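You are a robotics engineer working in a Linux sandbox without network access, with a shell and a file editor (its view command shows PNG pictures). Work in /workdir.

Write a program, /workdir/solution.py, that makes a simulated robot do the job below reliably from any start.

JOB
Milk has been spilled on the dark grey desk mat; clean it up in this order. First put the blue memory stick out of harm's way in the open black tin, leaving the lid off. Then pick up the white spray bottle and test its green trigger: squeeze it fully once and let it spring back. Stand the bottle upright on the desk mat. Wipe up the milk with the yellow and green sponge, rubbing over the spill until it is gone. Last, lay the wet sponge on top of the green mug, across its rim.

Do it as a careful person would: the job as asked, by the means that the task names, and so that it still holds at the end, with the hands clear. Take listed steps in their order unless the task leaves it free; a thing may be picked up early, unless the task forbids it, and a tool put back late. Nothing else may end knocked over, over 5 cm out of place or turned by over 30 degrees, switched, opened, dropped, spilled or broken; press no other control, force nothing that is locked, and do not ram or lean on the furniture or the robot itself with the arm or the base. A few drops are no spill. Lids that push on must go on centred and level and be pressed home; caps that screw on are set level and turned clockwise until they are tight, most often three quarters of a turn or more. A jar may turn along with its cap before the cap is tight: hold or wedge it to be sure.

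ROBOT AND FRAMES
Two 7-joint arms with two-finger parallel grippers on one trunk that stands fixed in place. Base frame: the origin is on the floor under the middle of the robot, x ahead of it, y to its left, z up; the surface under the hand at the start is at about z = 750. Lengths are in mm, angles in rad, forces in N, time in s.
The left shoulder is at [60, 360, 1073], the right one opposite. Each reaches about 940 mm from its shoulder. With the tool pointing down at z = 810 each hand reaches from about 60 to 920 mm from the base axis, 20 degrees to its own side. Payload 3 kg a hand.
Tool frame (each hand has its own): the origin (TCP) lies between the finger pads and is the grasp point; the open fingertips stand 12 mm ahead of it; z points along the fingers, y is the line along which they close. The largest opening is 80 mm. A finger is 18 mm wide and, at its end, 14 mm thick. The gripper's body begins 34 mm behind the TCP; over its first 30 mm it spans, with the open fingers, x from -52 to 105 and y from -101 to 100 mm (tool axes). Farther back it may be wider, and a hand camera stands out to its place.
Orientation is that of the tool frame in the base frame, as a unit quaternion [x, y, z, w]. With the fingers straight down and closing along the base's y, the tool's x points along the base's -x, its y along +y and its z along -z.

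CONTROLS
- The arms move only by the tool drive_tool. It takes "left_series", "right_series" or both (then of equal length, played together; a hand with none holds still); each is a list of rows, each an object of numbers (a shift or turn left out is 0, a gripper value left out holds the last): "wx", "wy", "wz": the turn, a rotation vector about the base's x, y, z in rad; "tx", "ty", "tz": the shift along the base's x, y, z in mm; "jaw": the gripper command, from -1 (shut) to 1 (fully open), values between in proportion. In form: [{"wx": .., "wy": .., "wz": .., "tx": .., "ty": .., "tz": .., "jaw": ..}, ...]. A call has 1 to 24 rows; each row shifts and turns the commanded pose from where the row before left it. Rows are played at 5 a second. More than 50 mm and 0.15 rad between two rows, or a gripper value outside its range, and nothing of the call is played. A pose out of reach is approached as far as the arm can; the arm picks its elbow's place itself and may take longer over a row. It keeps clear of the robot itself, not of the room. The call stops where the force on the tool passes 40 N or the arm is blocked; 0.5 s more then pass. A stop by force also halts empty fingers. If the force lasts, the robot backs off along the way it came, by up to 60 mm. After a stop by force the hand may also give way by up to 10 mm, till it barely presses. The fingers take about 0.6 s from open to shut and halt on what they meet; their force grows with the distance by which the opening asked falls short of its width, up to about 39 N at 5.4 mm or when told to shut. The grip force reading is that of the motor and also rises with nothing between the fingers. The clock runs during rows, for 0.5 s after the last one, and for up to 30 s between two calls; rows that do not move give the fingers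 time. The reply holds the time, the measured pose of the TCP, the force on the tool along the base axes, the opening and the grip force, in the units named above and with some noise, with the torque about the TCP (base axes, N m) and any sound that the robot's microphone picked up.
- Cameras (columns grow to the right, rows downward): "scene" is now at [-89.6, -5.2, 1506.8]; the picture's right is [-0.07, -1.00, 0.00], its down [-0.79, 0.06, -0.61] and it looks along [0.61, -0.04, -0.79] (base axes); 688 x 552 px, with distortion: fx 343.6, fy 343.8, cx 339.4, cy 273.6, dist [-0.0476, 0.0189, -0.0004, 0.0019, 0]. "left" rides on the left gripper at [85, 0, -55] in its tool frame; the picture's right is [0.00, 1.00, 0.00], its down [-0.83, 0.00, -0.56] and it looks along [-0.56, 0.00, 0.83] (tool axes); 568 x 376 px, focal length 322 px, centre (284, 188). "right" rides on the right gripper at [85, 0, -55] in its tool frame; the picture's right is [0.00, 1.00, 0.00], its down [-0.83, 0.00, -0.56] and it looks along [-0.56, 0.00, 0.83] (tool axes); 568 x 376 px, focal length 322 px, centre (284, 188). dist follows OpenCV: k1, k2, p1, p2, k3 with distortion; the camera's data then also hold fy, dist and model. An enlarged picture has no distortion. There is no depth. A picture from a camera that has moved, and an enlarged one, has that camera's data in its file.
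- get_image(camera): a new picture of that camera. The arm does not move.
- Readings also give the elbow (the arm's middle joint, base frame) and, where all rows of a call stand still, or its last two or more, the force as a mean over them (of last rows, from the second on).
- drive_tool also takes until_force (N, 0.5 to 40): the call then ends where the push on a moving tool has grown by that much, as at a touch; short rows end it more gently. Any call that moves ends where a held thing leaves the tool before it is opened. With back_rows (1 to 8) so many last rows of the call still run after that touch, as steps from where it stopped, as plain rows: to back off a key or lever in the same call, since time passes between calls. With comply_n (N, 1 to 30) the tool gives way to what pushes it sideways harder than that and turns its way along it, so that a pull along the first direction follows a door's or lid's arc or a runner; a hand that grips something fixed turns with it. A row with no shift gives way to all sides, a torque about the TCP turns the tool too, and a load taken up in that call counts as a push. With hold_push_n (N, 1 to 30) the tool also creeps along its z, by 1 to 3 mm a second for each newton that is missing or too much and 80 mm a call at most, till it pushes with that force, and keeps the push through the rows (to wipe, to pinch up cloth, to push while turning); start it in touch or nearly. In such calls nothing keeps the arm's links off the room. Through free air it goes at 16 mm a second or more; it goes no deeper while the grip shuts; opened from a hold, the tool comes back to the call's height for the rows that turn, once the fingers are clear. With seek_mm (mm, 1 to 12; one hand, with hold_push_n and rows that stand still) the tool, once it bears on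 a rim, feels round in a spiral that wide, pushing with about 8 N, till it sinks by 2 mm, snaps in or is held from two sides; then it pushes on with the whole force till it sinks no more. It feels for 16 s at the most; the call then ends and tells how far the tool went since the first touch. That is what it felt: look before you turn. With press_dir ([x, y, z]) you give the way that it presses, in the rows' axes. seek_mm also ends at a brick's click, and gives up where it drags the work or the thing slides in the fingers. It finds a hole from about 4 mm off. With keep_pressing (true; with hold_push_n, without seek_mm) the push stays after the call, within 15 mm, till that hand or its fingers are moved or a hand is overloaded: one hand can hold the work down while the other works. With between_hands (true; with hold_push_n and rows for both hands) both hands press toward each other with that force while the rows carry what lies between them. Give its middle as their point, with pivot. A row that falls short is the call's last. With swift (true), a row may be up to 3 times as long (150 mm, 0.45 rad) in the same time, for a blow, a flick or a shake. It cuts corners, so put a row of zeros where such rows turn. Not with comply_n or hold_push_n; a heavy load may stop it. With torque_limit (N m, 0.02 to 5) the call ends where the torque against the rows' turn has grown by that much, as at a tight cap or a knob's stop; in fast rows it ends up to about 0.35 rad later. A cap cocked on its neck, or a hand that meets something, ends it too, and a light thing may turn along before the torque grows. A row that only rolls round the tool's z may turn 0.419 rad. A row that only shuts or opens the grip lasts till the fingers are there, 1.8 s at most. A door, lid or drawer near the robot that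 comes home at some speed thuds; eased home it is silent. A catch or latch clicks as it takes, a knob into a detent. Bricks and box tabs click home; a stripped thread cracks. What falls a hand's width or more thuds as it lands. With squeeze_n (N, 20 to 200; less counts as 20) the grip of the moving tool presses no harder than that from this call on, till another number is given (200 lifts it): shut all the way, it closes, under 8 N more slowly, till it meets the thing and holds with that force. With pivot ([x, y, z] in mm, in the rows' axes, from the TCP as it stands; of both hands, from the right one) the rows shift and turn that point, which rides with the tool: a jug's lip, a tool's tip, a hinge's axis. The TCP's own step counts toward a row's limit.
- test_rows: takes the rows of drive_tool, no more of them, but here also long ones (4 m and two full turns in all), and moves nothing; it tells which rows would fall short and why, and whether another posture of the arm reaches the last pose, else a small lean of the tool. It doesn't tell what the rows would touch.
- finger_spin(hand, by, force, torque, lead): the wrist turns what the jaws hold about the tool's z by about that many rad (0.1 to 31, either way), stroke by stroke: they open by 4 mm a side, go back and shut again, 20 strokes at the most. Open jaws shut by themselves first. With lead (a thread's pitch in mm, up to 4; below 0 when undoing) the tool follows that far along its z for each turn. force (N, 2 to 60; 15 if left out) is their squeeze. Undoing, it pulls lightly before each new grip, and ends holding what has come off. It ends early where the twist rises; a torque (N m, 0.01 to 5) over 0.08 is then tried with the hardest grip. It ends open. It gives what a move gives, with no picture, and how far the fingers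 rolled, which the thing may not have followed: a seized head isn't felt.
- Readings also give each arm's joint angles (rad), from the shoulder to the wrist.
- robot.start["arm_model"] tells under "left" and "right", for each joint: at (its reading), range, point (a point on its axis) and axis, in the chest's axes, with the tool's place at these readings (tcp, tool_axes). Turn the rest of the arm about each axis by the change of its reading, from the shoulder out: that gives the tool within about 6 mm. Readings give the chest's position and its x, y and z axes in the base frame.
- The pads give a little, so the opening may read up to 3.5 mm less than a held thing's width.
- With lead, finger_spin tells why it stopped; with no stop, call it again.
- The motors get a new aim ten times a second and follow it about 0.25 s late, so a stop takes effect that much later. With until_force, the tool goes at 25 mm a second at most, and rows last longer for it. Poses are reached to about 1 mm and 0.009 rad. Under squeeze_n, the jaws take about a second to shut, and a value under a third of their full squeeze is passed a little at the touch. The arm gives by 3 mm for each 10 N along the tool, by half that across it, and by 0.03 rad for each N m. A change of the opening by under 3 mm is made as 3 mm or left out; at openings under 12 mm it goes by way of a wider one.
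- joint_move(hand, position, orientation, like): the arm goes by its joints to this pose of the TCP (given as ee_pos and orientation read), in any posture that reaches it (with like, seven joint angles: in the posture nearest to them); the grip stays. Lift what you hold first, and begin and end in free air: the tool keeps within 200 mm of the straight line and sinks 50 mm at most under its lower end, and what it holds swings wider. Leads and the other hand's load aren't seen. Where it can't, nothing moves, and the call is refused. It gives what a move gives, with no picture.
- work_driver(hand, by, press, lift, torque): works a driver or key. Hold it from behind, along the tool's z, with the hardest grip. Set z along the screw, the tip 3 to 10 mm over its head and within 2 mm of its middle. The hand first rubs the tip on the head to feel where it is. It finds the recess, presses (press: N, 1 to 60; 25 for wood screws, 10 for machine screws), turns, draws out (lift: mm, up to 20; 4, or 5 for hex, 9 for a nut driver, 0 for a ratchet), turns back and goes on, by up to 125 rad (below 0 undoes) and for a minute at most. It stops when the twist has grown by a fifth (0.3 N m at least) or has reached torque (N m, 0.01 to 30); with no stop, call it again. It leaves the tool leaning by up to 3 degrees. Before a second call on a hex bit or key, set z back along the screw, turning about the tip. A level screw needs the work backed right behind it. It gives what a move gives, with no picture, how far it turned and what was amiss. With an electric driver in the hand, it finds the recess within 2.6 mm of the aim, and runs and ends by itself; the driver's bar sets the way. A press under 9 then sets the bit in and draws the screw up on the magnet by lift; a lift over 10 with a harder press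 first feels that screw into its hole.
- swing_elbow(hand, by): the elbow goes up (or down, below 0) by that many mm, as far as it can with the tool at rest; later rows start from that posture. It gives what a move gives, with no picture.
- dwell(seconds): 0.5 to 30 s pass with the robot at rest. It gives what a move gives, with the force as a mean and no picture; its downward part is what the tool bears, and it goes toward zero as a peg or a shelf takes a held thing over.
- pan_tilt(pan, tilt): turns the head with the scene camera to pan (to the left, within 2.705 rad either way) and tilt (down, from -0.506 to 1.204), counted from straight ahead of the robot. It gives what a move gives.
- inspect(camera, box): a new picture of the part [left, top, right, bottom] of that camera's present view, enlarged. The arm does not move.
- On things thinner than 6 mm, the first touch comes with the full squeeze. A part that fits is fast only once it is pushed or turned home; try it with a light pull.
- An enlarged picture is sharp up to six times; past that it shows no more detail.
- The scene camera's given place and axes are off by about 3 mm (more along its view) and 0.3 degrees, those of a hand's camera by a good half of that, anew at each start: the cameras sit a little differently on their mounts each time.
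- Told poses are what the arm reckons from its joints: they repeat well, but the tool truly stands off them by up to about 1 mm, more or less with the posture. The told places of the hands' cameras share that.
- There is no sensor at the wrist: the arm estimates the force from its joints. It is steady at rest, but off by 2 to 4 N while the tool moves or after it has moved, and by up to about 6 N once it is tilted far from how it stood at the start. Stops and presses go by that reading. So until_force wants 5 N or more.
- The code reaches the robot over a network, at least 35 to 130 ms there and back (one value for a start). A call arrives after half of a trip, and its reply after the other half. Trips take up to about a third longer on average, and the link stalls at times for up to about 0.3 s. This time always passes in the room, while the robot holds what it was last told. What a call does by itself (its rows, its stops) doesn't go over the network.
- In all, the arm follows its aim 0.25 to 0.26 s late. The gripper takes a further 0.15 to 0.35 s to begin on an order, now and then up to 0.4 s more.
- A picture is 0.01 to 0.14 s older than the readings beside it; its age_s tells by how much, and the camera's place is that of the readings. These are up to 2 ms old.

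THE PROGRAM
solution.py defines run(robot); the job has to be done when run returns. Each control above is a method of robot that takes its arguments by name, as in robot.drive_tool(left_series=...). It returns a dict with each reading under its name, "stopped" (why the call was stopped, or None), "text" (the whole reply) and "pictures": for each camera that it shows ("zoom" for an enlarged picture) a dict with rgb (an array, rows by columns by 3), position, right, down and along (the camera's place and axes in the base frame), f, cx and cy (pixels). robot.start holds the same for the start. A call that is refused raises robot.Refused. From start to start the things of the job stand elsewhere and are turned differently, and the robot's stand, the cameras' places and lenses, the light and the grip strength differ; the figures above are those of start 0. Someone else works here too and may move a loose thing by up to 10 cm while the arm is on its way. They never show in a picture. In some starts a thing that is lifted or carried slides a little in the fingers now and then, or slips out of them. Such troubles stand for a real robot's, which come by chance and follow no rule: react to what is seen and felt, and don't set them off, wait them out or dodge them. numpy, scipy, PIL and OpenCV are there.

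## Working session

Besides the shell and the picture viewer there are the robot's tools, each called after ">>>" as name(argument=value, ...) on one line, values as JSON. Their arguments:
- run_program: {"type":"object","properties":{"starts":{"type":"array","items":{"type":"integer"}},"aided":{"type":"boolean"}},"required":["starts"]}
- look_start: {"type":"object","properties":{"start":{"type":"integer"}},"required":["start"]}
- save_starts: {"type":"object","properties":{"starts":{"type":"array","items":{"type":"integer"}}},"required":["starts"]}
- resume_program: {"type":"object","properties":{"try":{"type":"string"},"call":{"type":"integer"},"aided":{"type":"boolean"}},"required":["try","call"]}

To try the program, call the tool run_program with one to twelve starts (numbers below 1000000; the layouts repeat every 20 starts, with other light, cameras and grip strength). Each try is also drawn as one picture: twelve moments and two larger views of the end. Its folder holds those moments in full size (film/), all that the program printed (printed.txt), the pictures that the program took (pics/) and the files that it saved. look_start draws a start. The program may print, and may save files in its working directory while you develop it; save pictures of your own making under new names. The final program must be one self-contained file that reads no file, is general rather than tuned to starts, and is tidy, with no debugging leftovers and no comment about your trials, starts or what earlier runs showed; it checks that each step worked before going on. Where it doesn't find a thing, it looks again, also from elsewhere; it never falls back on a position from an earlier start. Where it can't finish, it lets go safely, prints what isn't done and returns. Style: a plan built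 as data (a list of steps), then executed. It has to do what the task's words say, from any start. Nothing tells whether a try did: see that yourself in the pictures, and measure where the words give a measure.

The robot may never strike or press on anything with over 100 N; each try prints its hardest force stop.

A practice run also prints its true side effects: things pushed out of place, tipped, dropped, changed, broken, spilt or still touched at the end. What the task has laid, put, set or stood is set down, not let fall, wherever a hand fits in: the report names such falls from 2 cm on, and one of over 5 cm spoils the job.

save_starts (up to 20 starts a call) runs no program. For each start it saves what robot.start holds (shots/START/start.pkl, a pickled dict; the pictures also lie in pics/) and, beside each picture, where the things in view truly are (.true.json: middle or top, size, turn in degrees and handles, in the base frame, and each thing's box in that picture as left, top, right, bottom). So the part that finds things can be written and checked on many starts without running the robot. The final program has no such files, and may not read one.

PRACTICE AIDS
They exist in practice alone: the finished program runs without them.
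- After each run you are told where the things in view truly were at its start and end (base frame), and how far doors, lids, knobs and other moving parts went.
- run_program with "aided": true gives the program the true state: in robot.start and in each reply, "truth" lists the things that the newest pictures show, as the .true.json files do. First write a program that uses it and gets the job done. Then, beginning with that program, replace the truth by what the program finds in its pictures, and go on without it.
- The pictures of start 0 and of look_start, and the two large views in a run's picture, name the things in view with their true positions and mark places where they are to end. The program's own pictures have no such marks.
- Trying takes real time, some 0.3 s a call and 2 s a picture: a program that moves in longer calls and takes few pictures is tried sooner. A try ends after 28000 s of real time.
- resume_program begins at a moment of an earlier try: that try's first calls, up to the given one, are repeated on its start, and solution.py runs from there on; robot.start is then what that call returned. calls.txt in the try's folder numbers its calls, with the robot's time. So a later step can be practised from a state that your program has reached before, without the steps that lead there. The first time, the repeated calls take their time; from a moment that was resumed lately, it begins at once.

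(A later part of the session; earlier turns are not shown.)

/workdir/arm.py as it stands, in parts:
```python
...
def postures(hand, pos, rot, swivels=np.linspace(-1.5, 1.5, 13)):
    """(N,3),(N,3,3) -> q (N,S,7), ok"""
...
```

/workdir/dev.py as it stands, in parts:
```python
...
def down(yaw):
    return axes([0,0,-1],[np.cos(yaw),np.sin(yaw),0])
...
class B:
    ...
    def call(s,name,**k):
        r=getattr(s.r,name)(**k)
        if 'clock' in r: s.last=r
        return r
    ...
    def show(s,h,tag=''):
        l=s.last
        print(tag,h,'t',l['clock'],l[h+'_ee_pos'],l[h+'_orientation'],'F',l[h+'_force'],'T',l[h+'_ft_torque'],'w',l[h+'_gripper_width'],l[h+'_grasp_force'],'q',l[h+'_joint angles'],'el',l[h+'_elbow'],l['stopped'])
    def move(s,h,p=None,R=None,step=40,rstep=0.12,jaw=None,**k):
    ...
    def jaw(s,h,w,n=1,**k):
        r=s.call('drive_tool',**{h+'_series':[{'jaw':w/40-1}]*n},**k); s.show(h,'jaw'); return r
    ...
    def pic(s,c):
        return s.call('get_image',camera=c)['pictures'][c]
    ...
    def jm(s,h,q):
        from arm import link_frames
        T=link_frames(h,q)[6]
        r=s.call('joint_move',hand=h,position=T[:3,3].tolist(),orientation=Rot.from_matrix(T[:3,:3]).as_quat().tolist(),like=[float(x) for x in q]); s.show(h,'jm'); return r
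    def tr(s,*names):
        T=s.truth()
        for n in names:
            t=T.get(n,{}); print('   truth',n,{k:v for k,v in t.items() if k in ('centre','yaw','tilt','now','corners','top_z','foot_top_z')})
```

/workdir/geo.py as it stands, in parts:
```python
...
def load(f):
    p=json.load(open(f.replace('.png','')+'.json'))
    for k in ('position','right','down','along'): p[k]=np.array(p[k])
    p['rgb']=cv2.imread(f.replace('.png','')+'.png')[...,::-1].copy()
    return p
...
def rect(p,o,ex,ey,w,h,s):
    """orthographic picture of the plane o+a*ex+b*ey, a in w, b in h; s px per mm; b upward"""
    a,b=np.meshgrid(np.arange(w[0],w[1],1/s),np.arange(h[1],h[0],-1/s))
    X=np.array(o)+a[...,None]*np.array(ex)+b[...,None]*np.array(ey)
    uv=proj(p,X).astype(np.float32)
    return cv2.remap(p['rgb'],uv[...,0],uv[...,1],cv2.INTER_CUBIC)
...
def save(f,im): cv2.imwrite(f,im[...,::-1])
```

View /workdir/viz/a.png

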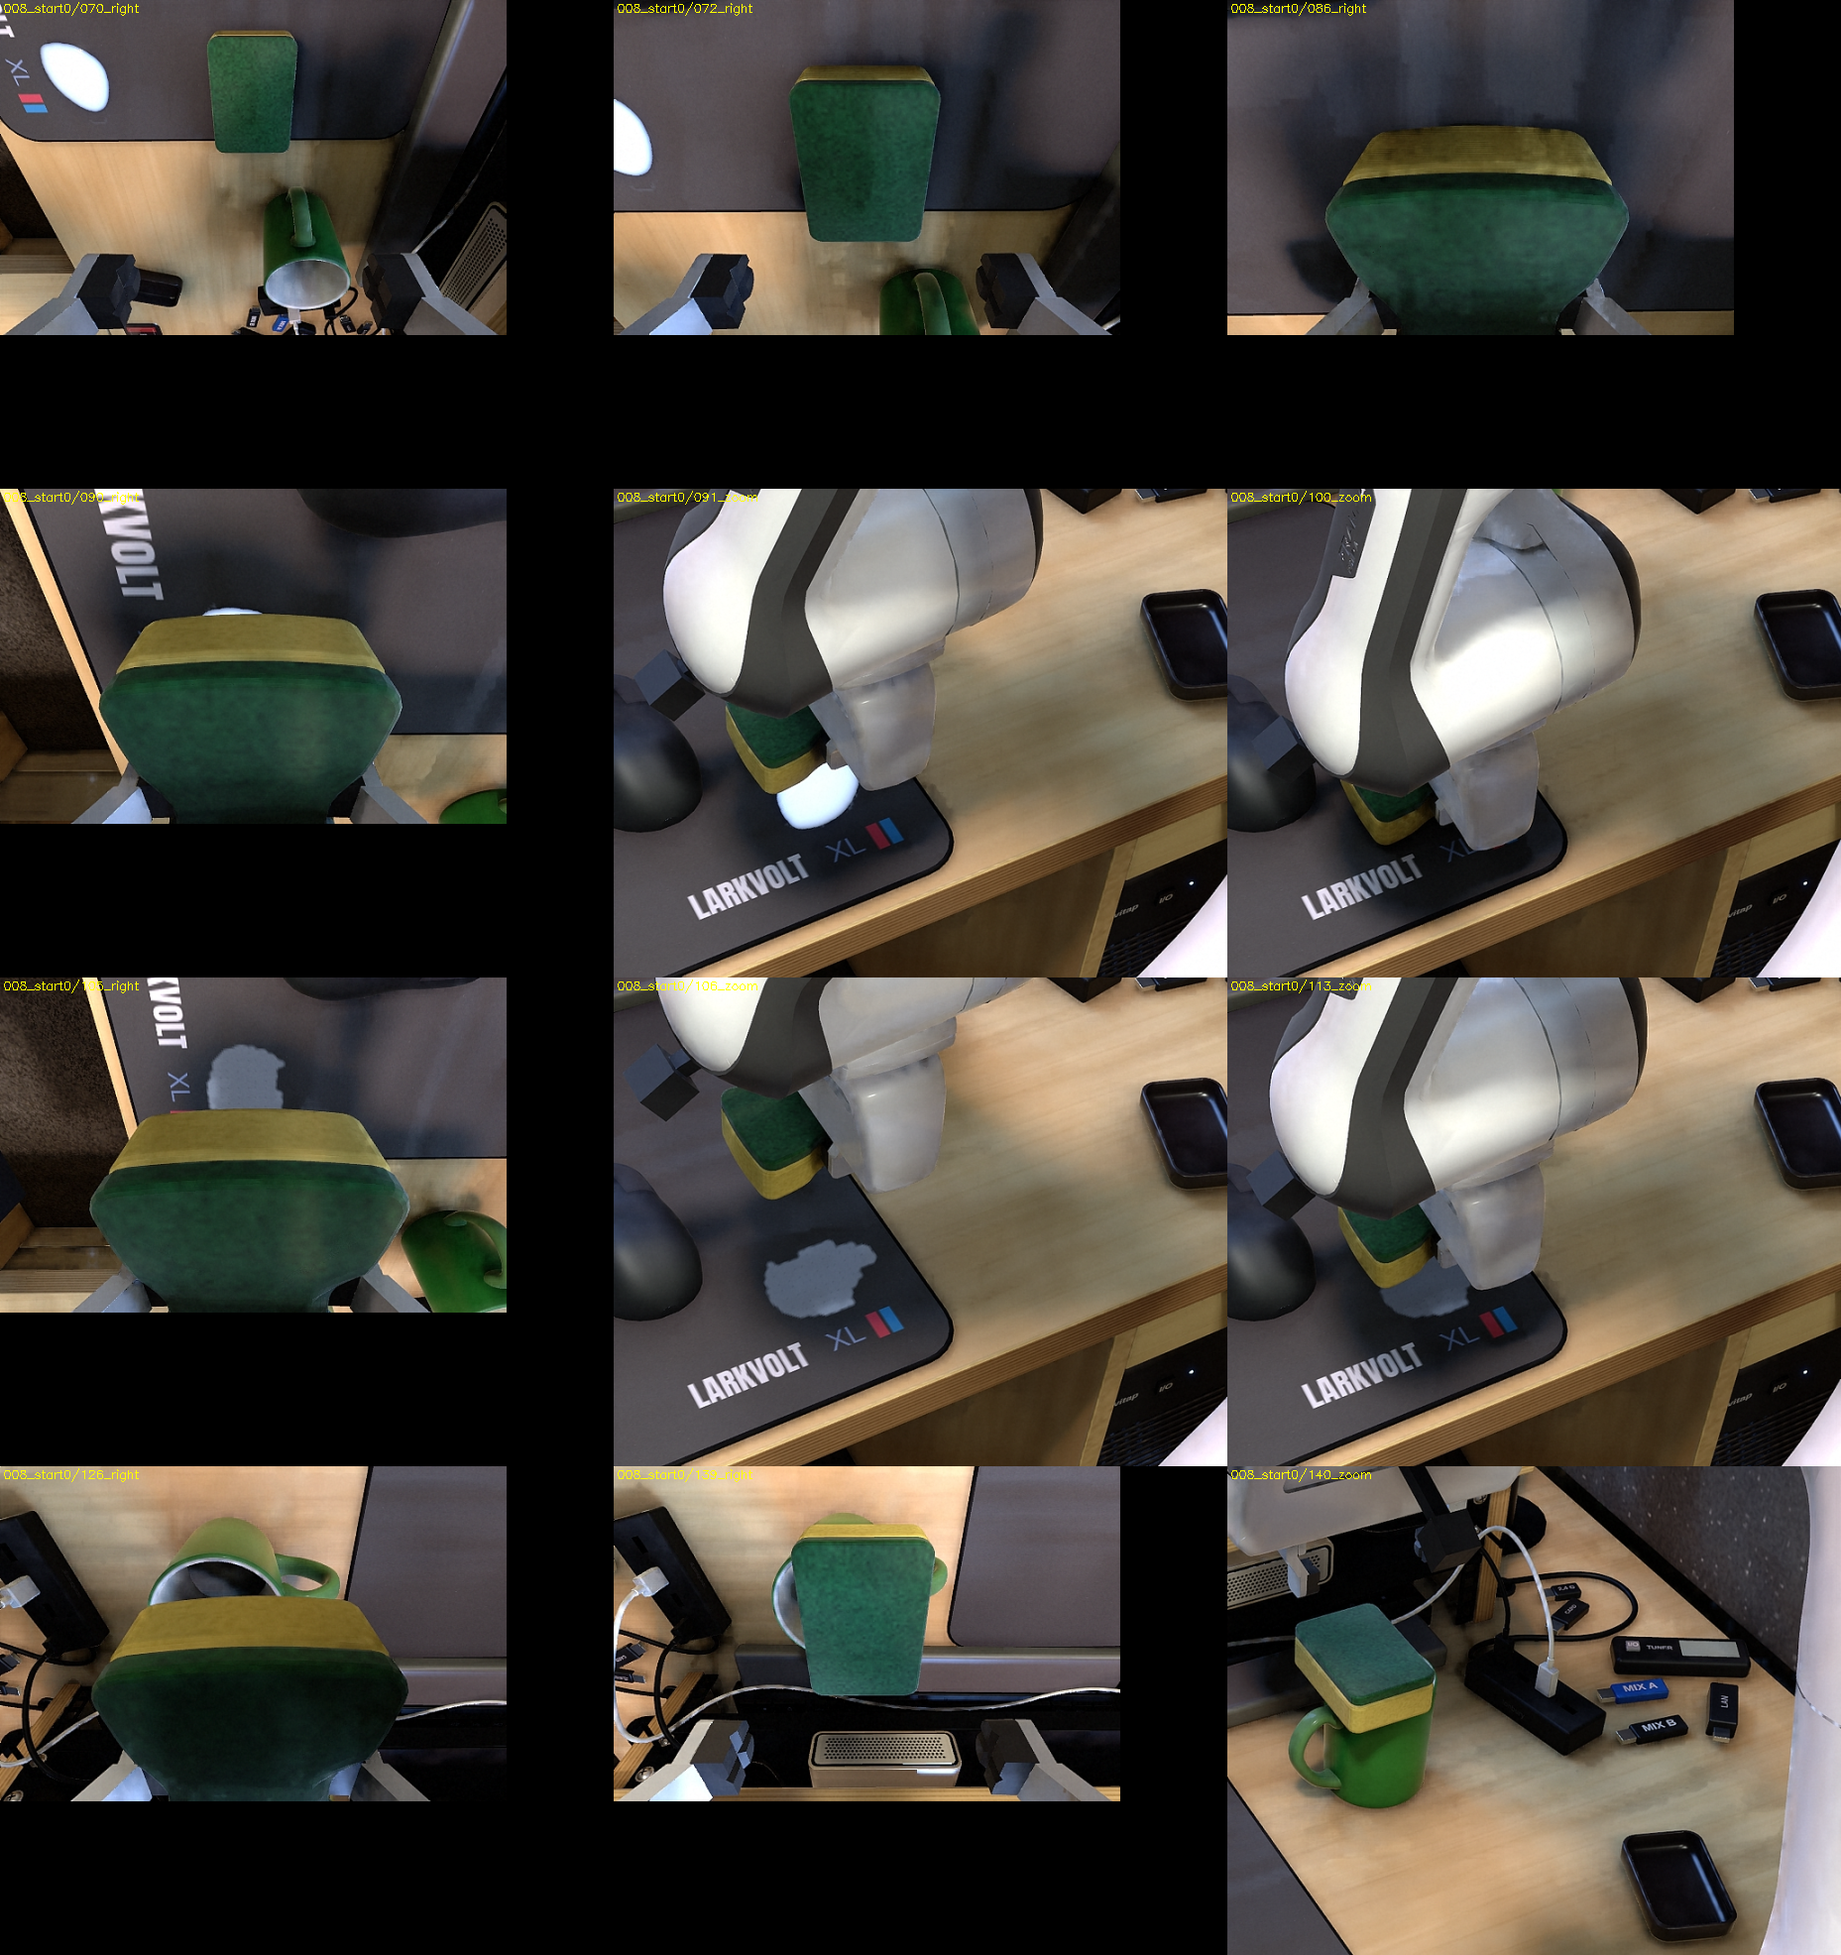

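```bash
cd /workdir; grep -n "" runs/008_start0/calls.txt | sed -n '1,25p' | tr '\n' ';'; cat > solution.py <<'E'
import sys,os
sys.path.insert(0,'/workdir')
from dev import *
from arm import *
def run(robot):
    b=B(robot)
    def go(p,R=None,**k):
        for i in range(6):
            r=b.move('right',p,R,**k)
            if not r['stopped']: break
    b.call('pan_tilt',pan=-0.45,tilt=0.85)
    b.move('left',[480,250,1100])
    R=down(np.pi/2)
    q,ok=postures('right',np.array([[600,-330,950.]]),R[None],np.array([0.]))
    b.move('right',[500,-330,1100])
    b.jm('right',q[0,0])
    b.move('right',[600,-330,774],R,step=30)
    b.jaw('right',32,3); b.call('dwell',seconds=1); b.show('right'); b.pic('right'); b.tr('sponge')
    go([600,-330,830],R,step=20); b.pic('right'); b.tr('sponge')
    for k in range(7):
        go([452,-420,900],R); b.pic('right'); b.tr('sponge')
        go([452,-320,800],R)
        go([452,-320,775],R,step=10)
        rows=([{'tx':15}]*2+[{'tx':-15}]*4+[{'tx':15}]*2)*2
        r=b.call('drive_tool',right_series=[{}]*3+rows,hold_push_n=6); b.show('right')
        go([452,-320,800],R)
    go([452,-420,900],R); b.pic('right'); b.tr('sponge')
E
```

```text
1:1 1.2 s pan_tilt;2:2 6.4 s joint_move;3:3 7.6 s drive_tool;4:4 10.1 s drive_tool;5:5 10.2 s get_image;6:6 11.3 s drive_tool;7:7 11.4 s get_image;8:8 13.0 s drive_tool;9:9 13.1 s get_image;10:10 14.4 s drive_tool;11:11 15.5 s dwell;12:12 15.6 s get_image;13:13 19.8 s drive_tool;14:14 19.8 s get_image;15:15 20.6 s drive_tool;16:16 20.7 s get_image;17:17 21.9 s drive_tool;18:18 21.9 s get_image;19:19 23.5 s drive_tool;20:20 23.6 s get_image;21:21 23.6 s get_image;22:22 23.7 s inspect;23:23 24.9 s drive_tool;24:24 25.9 s dwell;25:25 26.0 s get_image;
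```

>>> resume_program(try="007_start0", call=55, aided=true)

```text
start 0: the program ran to its end; ended at 129 s after 54 calls; force stops 5, the hardest at 40 N; side effects: desk sponge is still touched; picture: runs/009_start0/film.png
truly, at the start (base frame, mm): memory stick middle [648.0, -717.0, 754.0], turned 165.0 degrees; tin middle [450.0, -616.0, 758.0], turned -18.0 degrees; spray bottle middle [493.0, -474.0, 885.0], turned 167.0 degrees; spray bottle trigger middle [529.0, -482.0, 975.0], turned to -0.0 degrees (shut 0.0, open 20.0); desk mat middle [554.0, 64.0, 752.0], turned -90.0 degrees; sponge middle [600.0, -330.0, 770.0]; mug middle [648.0, -465.0, 797.0], turned 97.0 degrees; tablet middle [835.0, 95.0, 1000.0], turned -90.0 degrees; curved monitor middle [881.0, 104.0, 1142.0], turned -90.0 degrees; battery pack middle [240.0, -920.0, 785.0], turned 173.0 degrees; number pad one key middle [615.0, -48.0, 777.0], slid to -0.0 (shut 0.0, open 4.0); right arrow key middle [594.0, -26.0, 777.0], slid to -0.0 (shut 0.0, open 4.0); number pad zero key middle [597.0, -59.0, 777.0], slid to -0.0 (shut 0.0, open 4.0); number pad two key middle [617.0, -67.0, 777.0], slid to -0.0 (shut 0.0, open 4.0); number pad four key middle [634.0, -46.0, 777.0], slid to -0.0 (shut 0.0, open 4.0); down arrow key middle [592.0, -7.0, 777.0], slid to -0.0 (shut 0.0, open 4.0)
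truly, at the end (base frame, mm): memory stick middle [648.0, -717.0, 754.0], turned 165.0 degrees; tin middle [450.0, -616.0, 758.0], turned -18.0 degrees; spray bottle middle [473.0, -30.0, 889.0], turned 180.0 degrees; spray bottle trigger middle [509.0, -31.0, 979.0], turned to -0.0 degrees (shut 0.0, open 20.0); desk mat middle [554.0, 64.0, 752.0], turned -90.0 degrees; sponge middle [451.0, -421.0, 901.0]; mug middle [648.0, -465.0, 797.0], turned 97.0 degrees; right mouse button middle [562.0, -235.0, 779.0], slid to -0.0 (shut 0.0, open 1.0); computer mouse middle [526.0, -217.0, 774.0], turned -88.0 degrees; left mouse button middle [561.0, -207.0, 781.0], slid to -0.0 (shut 0.0, open 1.0); tablet plug middle [657.0, -637.0, 781.0], turned -167.0 degrees; usb hub middle [667.0, -635.0, 762.0], turned -167.0 degrees; alt key middle [569.0, 251.0, 777.0], slid to -0.0 (shut 0.0, open 4.0); system key middle [567.0, 275.0, 777.0], slid to -0.0 (shut 0.0, open 4.0); control key middle [564.0, 299.0, 777.0], slid to -0.0 (shut 0.0, open 4.0); tablet cord middle [777.0, -359.0, 832.0]
truly, parts that move: spray bottle trigger turns from 0 (shut) to 20 (open) degrees: -0 at the start, -0 to -0 on the way, -0 at the end; number pad one key slides from 0 (shut) to 4 (open) mm: -0 at the start, -0 to -0 on the way, -0 at the end; right arrow key slides from 0 (shut) to 4 (open) mm: -0 at the start, -0 to -0 on the way, -0 at the end; number pad zero key slides from 0 (shut) to 4 (open) mm: -0 at the start, -0 to -0 on the way, -0 at the end; number pad two key slides from 0 (shut) to 4 (open) mm: -0 at the start, -0 to -0 on the way, -0 at the end; number pad four key slides from 0 (shut) to 4 (open) mm: -0 at the start, -0 to -0 on the way, -0 at the end; down arrow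 key slides from 0 (shut) to 4 (open) mm: -0 at the start, -0 to -0 on the way, -0 at the end; second alt key slides from 0 (shut) to 4 (open) mm: -0 at the start, -0 to -0 on the way, -0 at the end
 775.1] [0.708, 0.706, 0.0, 0.004] F [0.7, -0.6, 0.7] T [0.1, 0.14, 0.18] w 33.6 9.9 q [0.206, 0.298, -0.073, 2.709, 0.124, 0.133, 1.587] el [229.0, -331.0, 1350.9] None
 right t 117.7 [444.4, -320.9, 767.0] [0.709, 0.705, -0.002, -0.004] F [-1.1, -0.9, 2.0] T [0.12, -0.1, 0.02] w 32.9 10.8 q [0.176, 0.318, -0.042, 2.716, 0.157, 0.117, 1.557] el [235.0, -331.9, 1348.2] stopped in row 13 (right hand): the force on the tool passed its limit at 40 N (the readings are from after the stop); the commanded pose is now the measured one
move right t 118.5 [451.5, -319.8, 798.5] [0.708, 0.706, -0.001, -0.001] F [-0.1, -1.3, 0.2] T [0.2, 0.04, 0.04] w 33.6 10.1 q [0.236, 0.211, -0.106, 2.726, 0.113, 0.208, 1.595] el [205.1, -334.1, 1364.9] None
move right t 120.6 [452.3, -418.6, 901.1] [0.708, 0.707, 0.0, 0.001] F [-0.7, -1.0, -1.8] T [0.13, 0.04, 0.07] w 33.6 9.6 q [0.108, -0.129, -0.269, 2.735, -0.072, 0.532, 1.477] el [100.0, -378.0, 1396.7] None
   truth sponge {'centre': [452.0, -419.0, 901.0], 'corners': [[483.0, -460.0, 914.0], [484.0, -377.0, 888.0], [421.0, -377.0, 912.0], [420.0, -460.0, 913.0]], 'top_z': 918.0}
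move right t 122.8 [451.6, -320.6, 799.3] [0.705, 0.71, 0.0, 0.001] F [-0.7, -1.9, 0.3] T [0.17, 0.0, 0.09] w 33.6 10.2 q [0.239, 0.209, -0.113, 2.726, 0.106, 0.206, 1.588] el [203.9, -335.0, 1365.1] None
move right t 124.0 [452.1, -320.0, 775.5] [0.708, 0.706, -0.001, 0.001] F [-0.1, -1.6, 0.6] T [0.15, -0.08, 0.04] w 33.6 9.7 q [0.213, 0.298, -0.077, 2.704, 0.148, 0.141, 1.566] el [228.9, -329.9, 1351.0] None
 right t 126.8 [430.8, -320.2, 767.0] [0.708, 0.706, -0.001, 0.001] F [-0.5, -1.3, 3.4] T [0.19, 0.05, 0.08] w 33.6 9.0 q [0.204, 0.302, -0.054, 2.759, 0.18, 0.082, 1.548] el [230.1, -329.0, 1350.0] stopped in row 11 (right hand): the force on the tool passed its limit at 40 N (the readings are from after the stop); the commanded pose is now the measured one
move right t 127.5 [452.0, -319.9, 798.5] [0.708, 0.707, -0.001, 0.0] F [-1.5, -0.7, -0.7] T [0.12, -0.14, -0.16] w 33.6 9.7 q [0.265, 0.215, -0.133, 2.723, 0.129, 0.211, 1.583] el [204.9, -331.9, 1363.8] None
move right t 128.9 [451.7, -420.5, 900.4] [0.706, 0.708, 0.001, 0.0] F [-1.0, -1.4, -1.3] T [0.26, -0.13, 0.16] w 33.6 9.5 q [0.138, -0.131, -0.305, 2.735, -0.075, 0.531, 1.47] el [100.1, -379.0, 1396.9] None
   truth sponge {'centre': [452.0, -420.0, 900.0], 'corners': [[483.0, -462.0, 913.0], [483.0, -378.0, 888.0], [420.0, -379.0, 912.0], [420.0, -461.0, 912.0]], 'top_z': 918.0}
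```

```bash
cd /workdir; D=$(ls -d runs/* | tail -1); cut -c1-330 $D/printed.txt | sed 's/ q \[.*el \[[^]]*\]//; s/\] \[[^]]*\] F/] F/; s/T \[[^]]*\]//; s/.corners.*top_z//; s/; the comm.*//' | head -120; cat > t6.py <<'E'
from geo import *
import glob,sys
ims=[]
for f in sorted(glob.glob(sys.argv[1]+'/pics/*_right.png'))[2:]:
    im=rect(load(f),[452,-320,754],[0,-1,0],[1,0,0],(-80,60),(-90,90),2.5)
    ims.append(np.clip(im*1.6,0,255).astype(np.uint8))
save('viz/a.png',np.vstack([np.hstack(ims[:4]),np.hstack(ims[4:8])]))
E
python3 t6.py $D
```

```text
move left t 54.0 [479.9, 250.7, 1099.8] F [0.2, 4.7, -1.7]  w 79.6 0.0 None
move right t 56.2 [500.0, -330.1, 1100.1] F [-0.2, -2.4, 0.6]  w 80.0 0.0 None
jm right t 59.3 [599.8, -329.6, 949.9] F [-0.3, -1.7, 0.3]  w 80.0 0.1 None
move right t 61.0 [599.7, -330.3, 773.9] F [-0.3, -1.8, 0.6]  w 80.0 0.0 None
jaw right t 62.9 [599.9, -330.2, 774.7] F [0.1, -0.7, 1.5]  w 26.2 15.3 stopped in row 3 (right hand): the held thing left the tool
 right t 64.5 [599.8, -330.3, 774.6] F [-0.1, -0.6, 1.1]  w 33.2 9.9 None
   truth sponge {'centre': [600.0, -330.0, 771.0], ': 787.0}
move right t 65.7 [599.9, -329.7, 829.9] F [-0.7, -0.9, -1.0]  w 33.2 9.9 None
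   truth sponge {'centre': [600.0, -330.0, 826.0], ': 842.0}
move right t 67.3 [451.8, -420.1, 899.6] F [0.6, -2.6, 0.0]  w 33.2 9.2 None
   truth sponge {'centre': [452.0, -420.0, 896.0], ': 912.0}
move right t 68.8 [452.0, -320.7, 800.5] F [-0.4, -1.3, 0.3]  w 33.2 9.4 None
move right t 70.0 [452.0, -319.6, 775.3] F [-1.3, -0.9, -0.4]  w 33.2 10.0 None
 right t 75.2 [451.9, -320.0, 769.3] F [-2.4, -2.4, 6.2]  w 33.4 10.7 None
move right t 76.1 [452.0, -320.6, 798.1] F [-0.9, -1.8, -0.4]  w 33.4 10.0 None
move right t 77.5 [452.2, -419.5, 900.4] F [-1.1, -1.3, 0.5]  w 33.4 9.6 None
   truth sponge {'centre': [452.0, -419.0, 897.0], ': 914.0}
move right t 78.9 [451.9, -319.4, 799.2] F [0.4, -2.1, -1.4]  w 33.4 9.9 None
move right t 80.1 [452.4, -319.9, 776.4] F [-0.5, -1.1, 0.0]  w 33.4 10.2 None
 right t 84.4 [451.9, -320.2, 767.3] F [-2.7, -0.4, 5.8]  w 33.4 10.5 None
move right t 85.2 [452.0, -319.8, 798.2] F [-1.9, -1.4, -0.6]  w 33.4 9.3 None
move right t 86.6 [451.9, -420.2, 900.1] F [0.1, -1.2, 0.0]  w 33.4 10.1 None
   truth sponge {'centre': [452.0, -420.0, 899.0], ': 916.0}
move right t 88.0 [451.4, -319.9, 799.8] F [-0.4, -1.1, -1.1]  w 33.4 9.7 None
move right t 89.3 [452.8, -320.3, 775.7] F [0.3, -2.5, -0.8]  w 33.4 9.8 None
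 right t 92.1 [433.4, -320.2, 767.3] F [-0.4, -1.8, 4.3]  w 33.4 9.6 stopped in row 12 (right hand): the force on the tool passed its limit at 40 N (the readings are from after the stop)
move right t 92.9 [451.4, -319.7, 798.4] F [0.0, -1.3, -1.8]  w 33.4 9.7 None
move right t 94.3 [451.5, -420.1, 900.4] F [0.2, -2.8, 0.4]  w 33.4 10.6 None
   truth sponge {'centre': [452.0, -420.0, 900.0], ': 917.0}
move right t 95.8 [451.8, -320.1, 800.1] F [-0.8, -1.4, -0.9]  w 33.4 10.1 None
move right t 96.9 [453.0, -320.4, 775.2] F [0.1, -1.8, 0.7]  w 33.4 9.8 None
 right t 100.1 [459.0, -319.4, 767.6] F [-0.2, -1.5, 4.1]  w 33.1 11.1 stopped in row 13 (right hand): the force on the tool passed its limit at 40 N (the readings are from after the stop)
move right t 101.3 [451.8, -320.1, 798.4] F [-0.9, 0.8, -0.1]  w 33.6 9.7 None
move right t 103.5 [451.9, -419.6, 900.0] F [0.4, -0.2, 0.4]  w 33.6 9.6 None
   truth sponge {'centre': [452.0, -420.0, 900.0], ': 917.0}
move right t 105.0 [452.2, -318.8, 799.9] F [0.3, -1.4, 0.5]  w 33.6 10.1 None
move right t 107.0 [451.5, -322.0, 775.2] F [0.6, -1.4, 0.3]  w 33.6 9.6 None
 right t 110.0 [442.4, -321.9, 767.4] F [-0.8, -1.2, 2.9]  w 33.6 9.8 stopped in row 12 (right hand): the force on the tool passed its limit at 40 N (the readings are from after the stop)
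move right t 110.7 [451.3, -319.8, 799.0] F [1.2, -1.3, -0.3]  w 33.6 9.9 None
move right t 112.1 [452.3, -420.3, 899.6] F [-0.2, -1.4, -0.6]  w 33.6 9.9 None
   truth sponge {'centre': [453.0, -420.0, 899.0], ': 917.0}
move right t 113.6 [452.7, -319.2, 799.6] F [-0.9, -1.3, -1.0]  w 33.6 9.7 None
move right t 114.7 [451.2, -320.6, 775.1] F [0.7, -0.6, 0.7]  w 33.6 9.9 None
 right t 117.7 [444.4, -320.9, 767.0] F [-1.1, -0.9, 2.0]  w 32.9 10.8 stopped in row 13 (right hand): the force on the tool passed its limit at 40 N (the readings are from after the stop)
move right t 118.5 [451.5, -319.8, 798.5] F [-0.1, -1.3, 0.2]  w 33.6 10.1 None
move right t 120.6 [452.3, -418.6, 901.1] F [-0.7, -1.0, -1.8]  w 33.6 9.6 None
   truth sponge {'centre': [452.0, -419.0, 901.0], ': 918.0}
move right t 122.8 [451.6, -320.6, 799.3] F [-0.7, -1.9, 0.3]  w 33.6 10.2 None
move right t 124.0 [452.1, -320.0, 775.5] F [-0.1, -1.6, 0.6]  w 33.6 9.7 None
 right t 126.8 [430.8, -320.2, 767.0] F [-0.5, -1.3, 3.4]  w 33.6 9.0 stopped in row 11 (right hand): the force on the tool passed its limit at 40 N (the readings are from after the stop)
move right t 127.5 [452.0, -319.9, 798.5] F [-1.5, -0.7, -0.7]  w 33.6 9.7 None
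move right t 128.9 [451.7, -420.5, 900.4] F [-1.0, -1.4, -1.3]  w 33.6 9.5 None
   truth sponge {'centre': [452.0, -420.0, 900.0], ': 918.0}
```

View /workdir/viz/a.png

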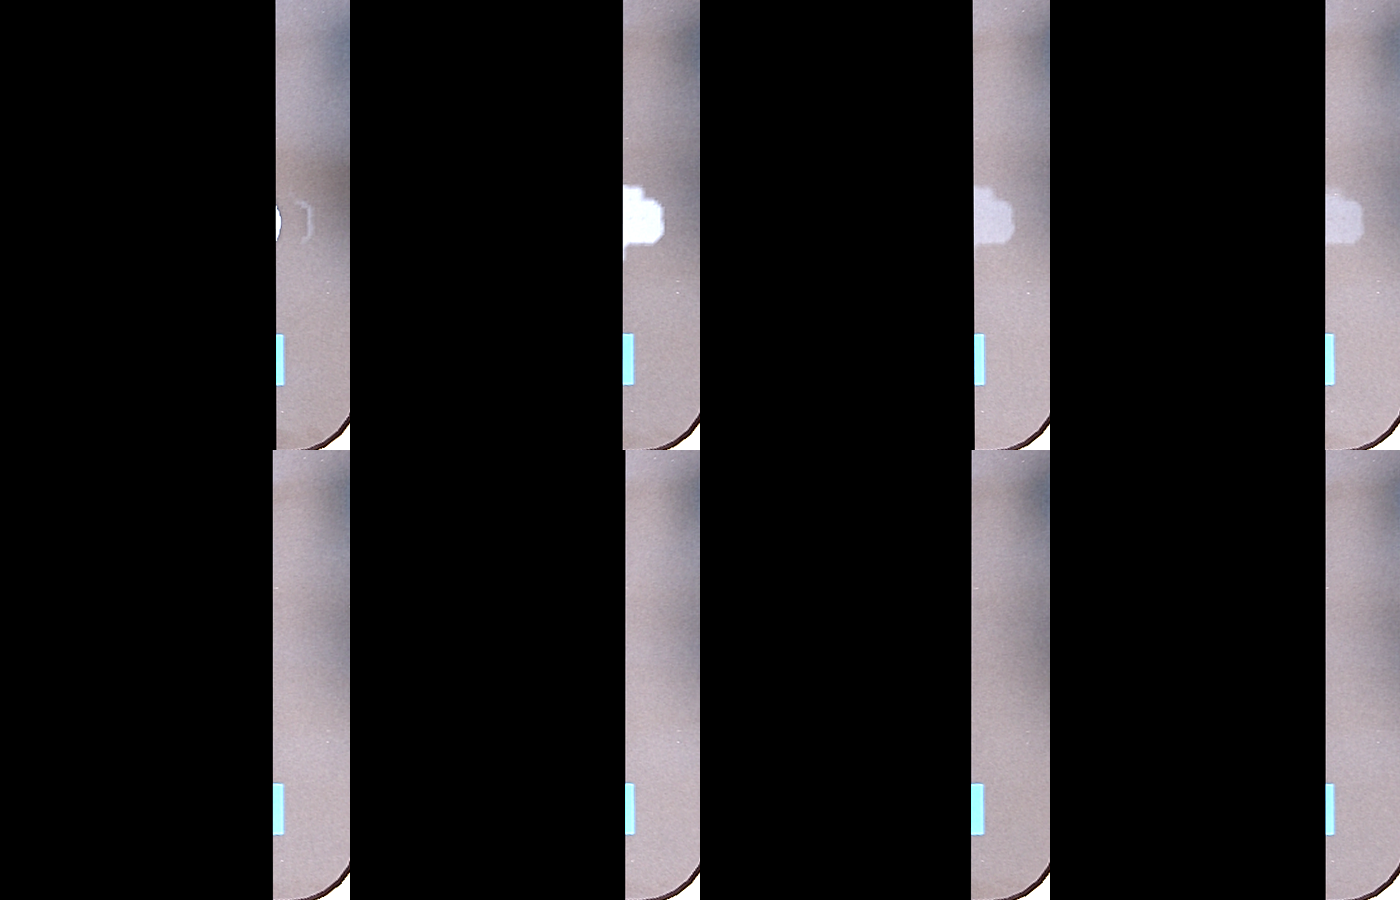

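```bash
cd /workdir; python3 - <<'E'
s=open('solution.py').read()
a=s.index("    b.move('right',[600,-330,774]")
s=s[:a]+'''    b.move('right',[600,-330,778],R,step=30)
    b.jaw('right',32,3); b.call('dwell',seconds=1); b.show('right'); b.pic('right'); b.tr('sponge')
    go([600,-330,830],R,step=20); b.pic('right'); b.tr('sponge')
    for k in range(7):
        go([452,-345,960],R); b.pic('right'); b.tr('sponge')
        go([452,-322,800],R)
        go([452,-322,774.5-0.4*k],R,step=10)
        rows=([{'tx':15}]*2+[{'tx':-15}]*4+[{'tx':15}]*2)*2
        r=b.call('drive_tool',right_series=rows+[{}]*3); b.show('right','RUB')
        go([452,-322,800],R)
    go([452,-345,960],R); b.pic('right'); b.tr('sponge')
'''
open('solution.py','w').write(s)
E
```

```text
(no output)
```

>>> resume_program(try="007_start0", call=55, aided=true)

```text
start 0: the program ran to its end; ended at 141 s after 56 calls; force stops 0; side effects: desk sponge is still touched; picture: runs/010_start0/film.png
truly, at the start (base frame, mm): memory stick middle [648.0, -717.0, 754.0], turned 165.0 degrees; tin middle [450.0, -616.0, 758.0], turned -18.0 degrees; spray bottle middle [493.0, -474.0, 885.0], turned 167.0 degrees; spray bottle trigger middle [529.0, -482.0, 975.0], turned to -0.0 degrees (shut 0.0, open 20.0); desk mat middle [554.0, 64.0, 752.0], turned -90.0 degrees; sponge middle [600.0, -330.0, 770.0]; mug middle [648.0, -465.0, 797.0], turned 97.0 degrees; tablet middle [835.0, 95.0, 1000.0], turned -90.0 degrees; curved monitor middle [881.0, 104.0, 1142.0], turned -90.0 degrees; battery pack middle [240.0, -920.0, 785.0], turned 173.0 degrees; number pad one key middle [615.0, -48.0, 777.0], slid to -0.0 (shut 0.0, open 4.0); right arrow key middle [594.0,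 -26.0, 777.0], slid to -0.0 (shut 0.0, open 4.0); number pad zero key middle [597.0, -59.0, 777.0], slid to -0.0 (shut 0.0, open 4.0); number pad two key middle [617.0, -67.0, 777.0], slid to -0.0 (shut 0.0, open 4.0); number pad four key middle [634.0, -46.0, 777.0], slid to -0.0 (shut 0.0, open 4.0); down arrow key middle [592.0, -7.0, 777.0], slid to -0.0 (shut 0.0, open 4.0)
truly, at the end (base frame, mm): memory stick middle [648.0, -717.0, 754.0], turned 165.0 degrees; tin middle [450.0, -616.0, 758.0], turned -18.0 degrees; spray bottle middle [473.0, -30.0, 889.0], turned 180.0 degrees; spray bottle trigger middle [510.0, -31.0, 979.0], turned to -0.0 degrees (shut 0.0, open 20.0); desk mat middle [554.0, 64.0, 752.0], turned -90.0 degrees; sponge middle [452.0, -345.0, 950.0]; mug middle [648.0, -465.0, 797.0], turned 97.0 degrees; right mouse button middle [562.0, -235.0, 779.0], slid to -0.0 (shut 0.0, open 1.0); computer mouse middle [526.0, -217.0, 774.0], turned -88.0 degrees; left mouse button middle [561.0, -207.0, 781.0], slid to -0.0 (shut 0.0, open 1.0); alt key middle [569.0, 251.0, 777.0], slid to -0.0 (shut 0.0, open 4.0); system key middle [567.0, 275.0, 777.0], slid to -0.0 (shut 0.0, open 4.0); control key middle [565.0, 299.0, 777.0], slid to -0.0 (shut 0.0, open 4.0); letter z key middle [587.0, 260.0, 777.0], slid to -0.0 (shut 0.0, open 4.0); letter x key middle [589.0, 241.0, 777.0], slid to -0.0 (shut 0.0, open 4.0); number pad enter key middle [611.0, -106.0, 777.0], slid to -0.0 (shut 0.0, open 4.0)
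truly, parts that move: spray bottle trigger turns from 0 (shut) to 20 (open) degrees: -0 at the start, -0 to -0 on the way, -0 at the end; number pad one key slides from 0 (shut) to 4 (open) mm: -0 at the start, -0 to -0 on the way, -0 at the end; right arrow key slides from 0 (shut) to 4 (open) mm: -0 at the start, -0 to -0 on the way, -0 at the end; number pad zero key slides from 0 (shut) to 4 (open) mm: -0 at the start, -0 to -0 on the way, -0 at the end; number pad two key slides from 0 (shut) to 4 (open) mm: -0 at the start, -0 to -0 on the way, -0 at the end; number pad four key slides from 0 (shut) to 4 (open) mm: -0 at the start, -0 to -0 on the way, -0 at the end; down arrow key slides from 0 (shut) to 4 (open) mm: -0 at the start, -0 to -0 on the way, -0 at the end; second alt key slides from 0 (shut) to 4 (open) mm: -0 at the start, -0 to -0 on the way, -0 at the end
 [454.3, -321.7, 798.0] [0.71, 0.705, 0.002, 0.001] F [-0.7, -0.3, 0.1] T [0.16, -0.07, 0.07] w 33.2 9.4 q [0.061, 0.216, 0.03, 2.721, -0.028, 0.199, 1.693] el [208.1, -349.1, 1364.2] None
move right t 128.1 [451.5, -345.7, 960.0] [0.706, 0.708, 0.002, 0.002] F [0.7, -1.3, -0.5] T [0.27, 0.07, 0.0] w 33.2 9.0 q [-0.03, -0.298, 0.07, 2.714, 0.031, 0.721, 1.581] el [46.0, -354.0, 1399.2] None
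   truth sponge {'centre': [452.0, -346.0, 949.0], 'corners': [[484.0, -387.0, 937.0], [482.0, -303.0, 962.0], [420.0, -304.0, 937.0], [420.0, -387.0, 938.0]], 'top_z': 967.0}
move right t 129.8 [451.8, -321.7, 800.5] [0.706, 0.708, 0.001, 0.001] F [-0.4, -1.6, 0.4] T [0.09, -0.17, 0.08] w 33.2 9.4 q [0.0, 0.206, 0.079, 2.728, -0.08, 0.208, 1.724] el [204.9, -352.9, 1365.9] None
move right t 130.9 [453.1, -322.8, 774.7] [0.706, 0.708, 0.001, 0.001] F [-1.9, 0.7, 7.6] T [0.12, -0.07, 0.18] w 33.6 11.2 q [0.023, 0.3, 0.047, 2.704, -0.103, 0.136, 1.738] el [231.8, -352.0, 1349.9] None
RUB right t 136.0 [450.8, -322.5, 775.0] [0.707, 0.708, -0.001, -0.005] F [-3.4, -0.2, 4.9] T [0.12, -0.08, 0.09] w 32.9 10.5 q [0.033, 0.297, 0.045, 2.705, -0.056, 0.148, 1.703] el [231.0, -350.0, 1351.0] stopped in row 18 (right hand): the held thing left the tool; the commanded pose is now the measured one
move right t 136.9 [452.4, -322.0, 792.0] [0.706, 0.708, -0.001, -0.001] F [-0.8, -1.3, -0.9] T [0.31, -0.1, 0.12] w 34.0 9.1 q [0.038, 0.236, 0.045, 2.719, -0.052, 0.188, 1.703] el [213.9, -349.9, 1360.9] stopped in row 1 (right hand): the held thing left the tool; the commanded pose is now the measured one
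move right t 137.9 [452.6, -322.3, 800.2] [0.706, 0.708, 0.0, 0.0] F [-1.1, -1.4, -0.6] T [0.26, -0.05, -0.02] w 33.8 8.5 q [0.035, 0.206, 0.049, 2.726, -0.045, 0.209, 1.698] el [204.9, -350.9, 1365.1] stopped in row 1 (right hand): the held thing left the tool; the commanded pose is now the measured one
move right t 139.2 [452.4, -322.3, 799.9] [0.706, 0.708, 0.0, 0.0] F [-1.1, -1.4, -0.8] T [0.28, -0.08, -0.05] w 33.2 8.8 q [0.035, 0.206, 0.049, 2.726, -0.045, 0.209, 1.698] el [204.9, -350.9, 1365.1] None
move right t 140.8 [451.7, -345.1, 960.2] [0.706, 0.708, 0.001, -0.001] F [0.9, -1.5, -0.9] T [0.14, 0.1, 0.13] w 33.2 9.0 q [-0.002, -0.297, 0.042, 2.71, 0.021, 0.726, 1.592] el [47.0, -356.9, 1398.9] None
   truth sponge {'centre': [452.0, -345.0, 950.0], 'corners': [[483.0, -387.0, 950.0], [482.0, -303.0, 962.0], [420.0, -304.0, 938.0], [420.0, -386.0, 938.0]], 'top_z': 967.0}
```

```bash
cd /workdir; D=$(ls -d runs/* | tail -1); cut -c1-330 $D/printed.txt | sed 's/ q \[.*el \[[^]]*\]//; s/\] \[[^]]*\] F/] F/; s/T \[[^]]*\]//; s/.corners.*top_z//; s/; the comm.*//' | grep -E "RUB|truth|stopped|96..|959"; sed -i 's/im\*1.6/im*1.2/' t6.py; python3 t6.py $D
```

```text
jaw right t 63.4 [600.1, -330.1, 779.8] F [-0.1, -0.5, 1.5]  w 33.8 9.5 stopped in row 3 (right hand): the held thing left the tool
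   truth sponge {'centre': [600.0, -330.0, 771.0], ': 788.0}
   truth sponge {'centre': [601.0, -330.0, 818.0], ': 836.0}
move right t 68.6 [451.7, -345.5, 960.2] F [1.7, -0.7, 0.0]  w 33.2 9.2 None
   truth sponge {'centre': [452.0, -345.0, 949.0], ': 968.0}
RUB right t 75.9 [449.9, -321.9, 775.2] F [-5.2, -0.7, 5.4]  w 33.4 10.1 None
move right t 78.4 [451.8, -345.3, 960.4] F [1.9, -0.9, -1.3]  w 33.2 9.2 None
   truth sponge {'centre': [452.0, -345.0, 950.0], ': 968.0}
RUB right t 85.6 [451.1, -322.2, 775.5] F [-5.9, -1.7, 5.7]  w 33.4 9.7 None
move right t 88.1 [451.9, -345.7, 960.2] F [0.2, -1.9, -0.9]  w 33.2 9.0 None
   truth sponge {'centre': [452.0, -345.0, 949.0], ': 968.0}
RUB right t 95.5 [450.4, -322.1, 774.9] F [-7.4, -0.5, 5.8]  w 33.6 10.7 None
move right t 96.4 [453.1, -321.9, 798.9] F [-0.9, -0.3, 0.8]  w 33.2 9.2 None
move right t 98.1 [452.8, -344.5, 959.7] F [-1.2, -1.4, 0.8]  w 33.2 9.2 None
   truth sponge {'centre': [453.0, -344.0, 949.0], ': 967.0}
RUB right t 106.1 [450.4, -322.2, 774.9] F [-5.3, -1.6, 4.9]  w 33.4 10.6 None
move right t 108.5 [451.3, -344.8, 960.6] F [0.7, -1.3, -0.5]  w 33.2 9.4 None
   truth sponge {'centre': [452.0, -345.0, 950.0], ': 968.0}
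RUB right t 115.7 [451.3, -321.7, 775.1] F [-6.2, -1.8, 5.8]  w 33.4 10.1 None
move right t 118.0 [451.9, -344.9, 959.4] F [-0.7, -1.9, -1.8]  w 33.2 10.1 None
   truth sponge {'centre': [452.0, -345.0, 949.0], ': 967.0}
RUB right t 125.2 [449.4, -321.8, 773.9] F [-6.6, -1.4, 7.5]  w 33.2 11.0 None
move right t 128.1 [451.5, -345.7, 960.0] F [0.7, -1.3, -0.5]  w 33.2 9.0 None
   truth sponge {'centre': [452.0, -346.0, 949.0], ': 967.0}
RUB right t 136.0 [450.8, -322.5, 775.0] F [-3.4, -0.2, 4.9]  w 32.9 10.5 stopped in row 18 (right hand): the held thing left the tool
move right t 136.9 [452.4, -322.0, 792.0] F [-0.8, -1.3, -0.9]  w 34.0 9.1 stopped in row 1 (right hand): the held thing left the tool
move right t 137.9 [452.6, -322.3, 800.2] F [-1.1, -1.4, -0.6]  w 33.8 8.5 stopped in row 1 (right hand): the held thing left the tool
move right t 140.8 [451.7, -345.1, 960.2] F [0.9, -1.5, -0.9]  w 33.2 9.0 None
   truth sponge {'centre': [452.0, -345.0, 950.0], ': 967.0}
```

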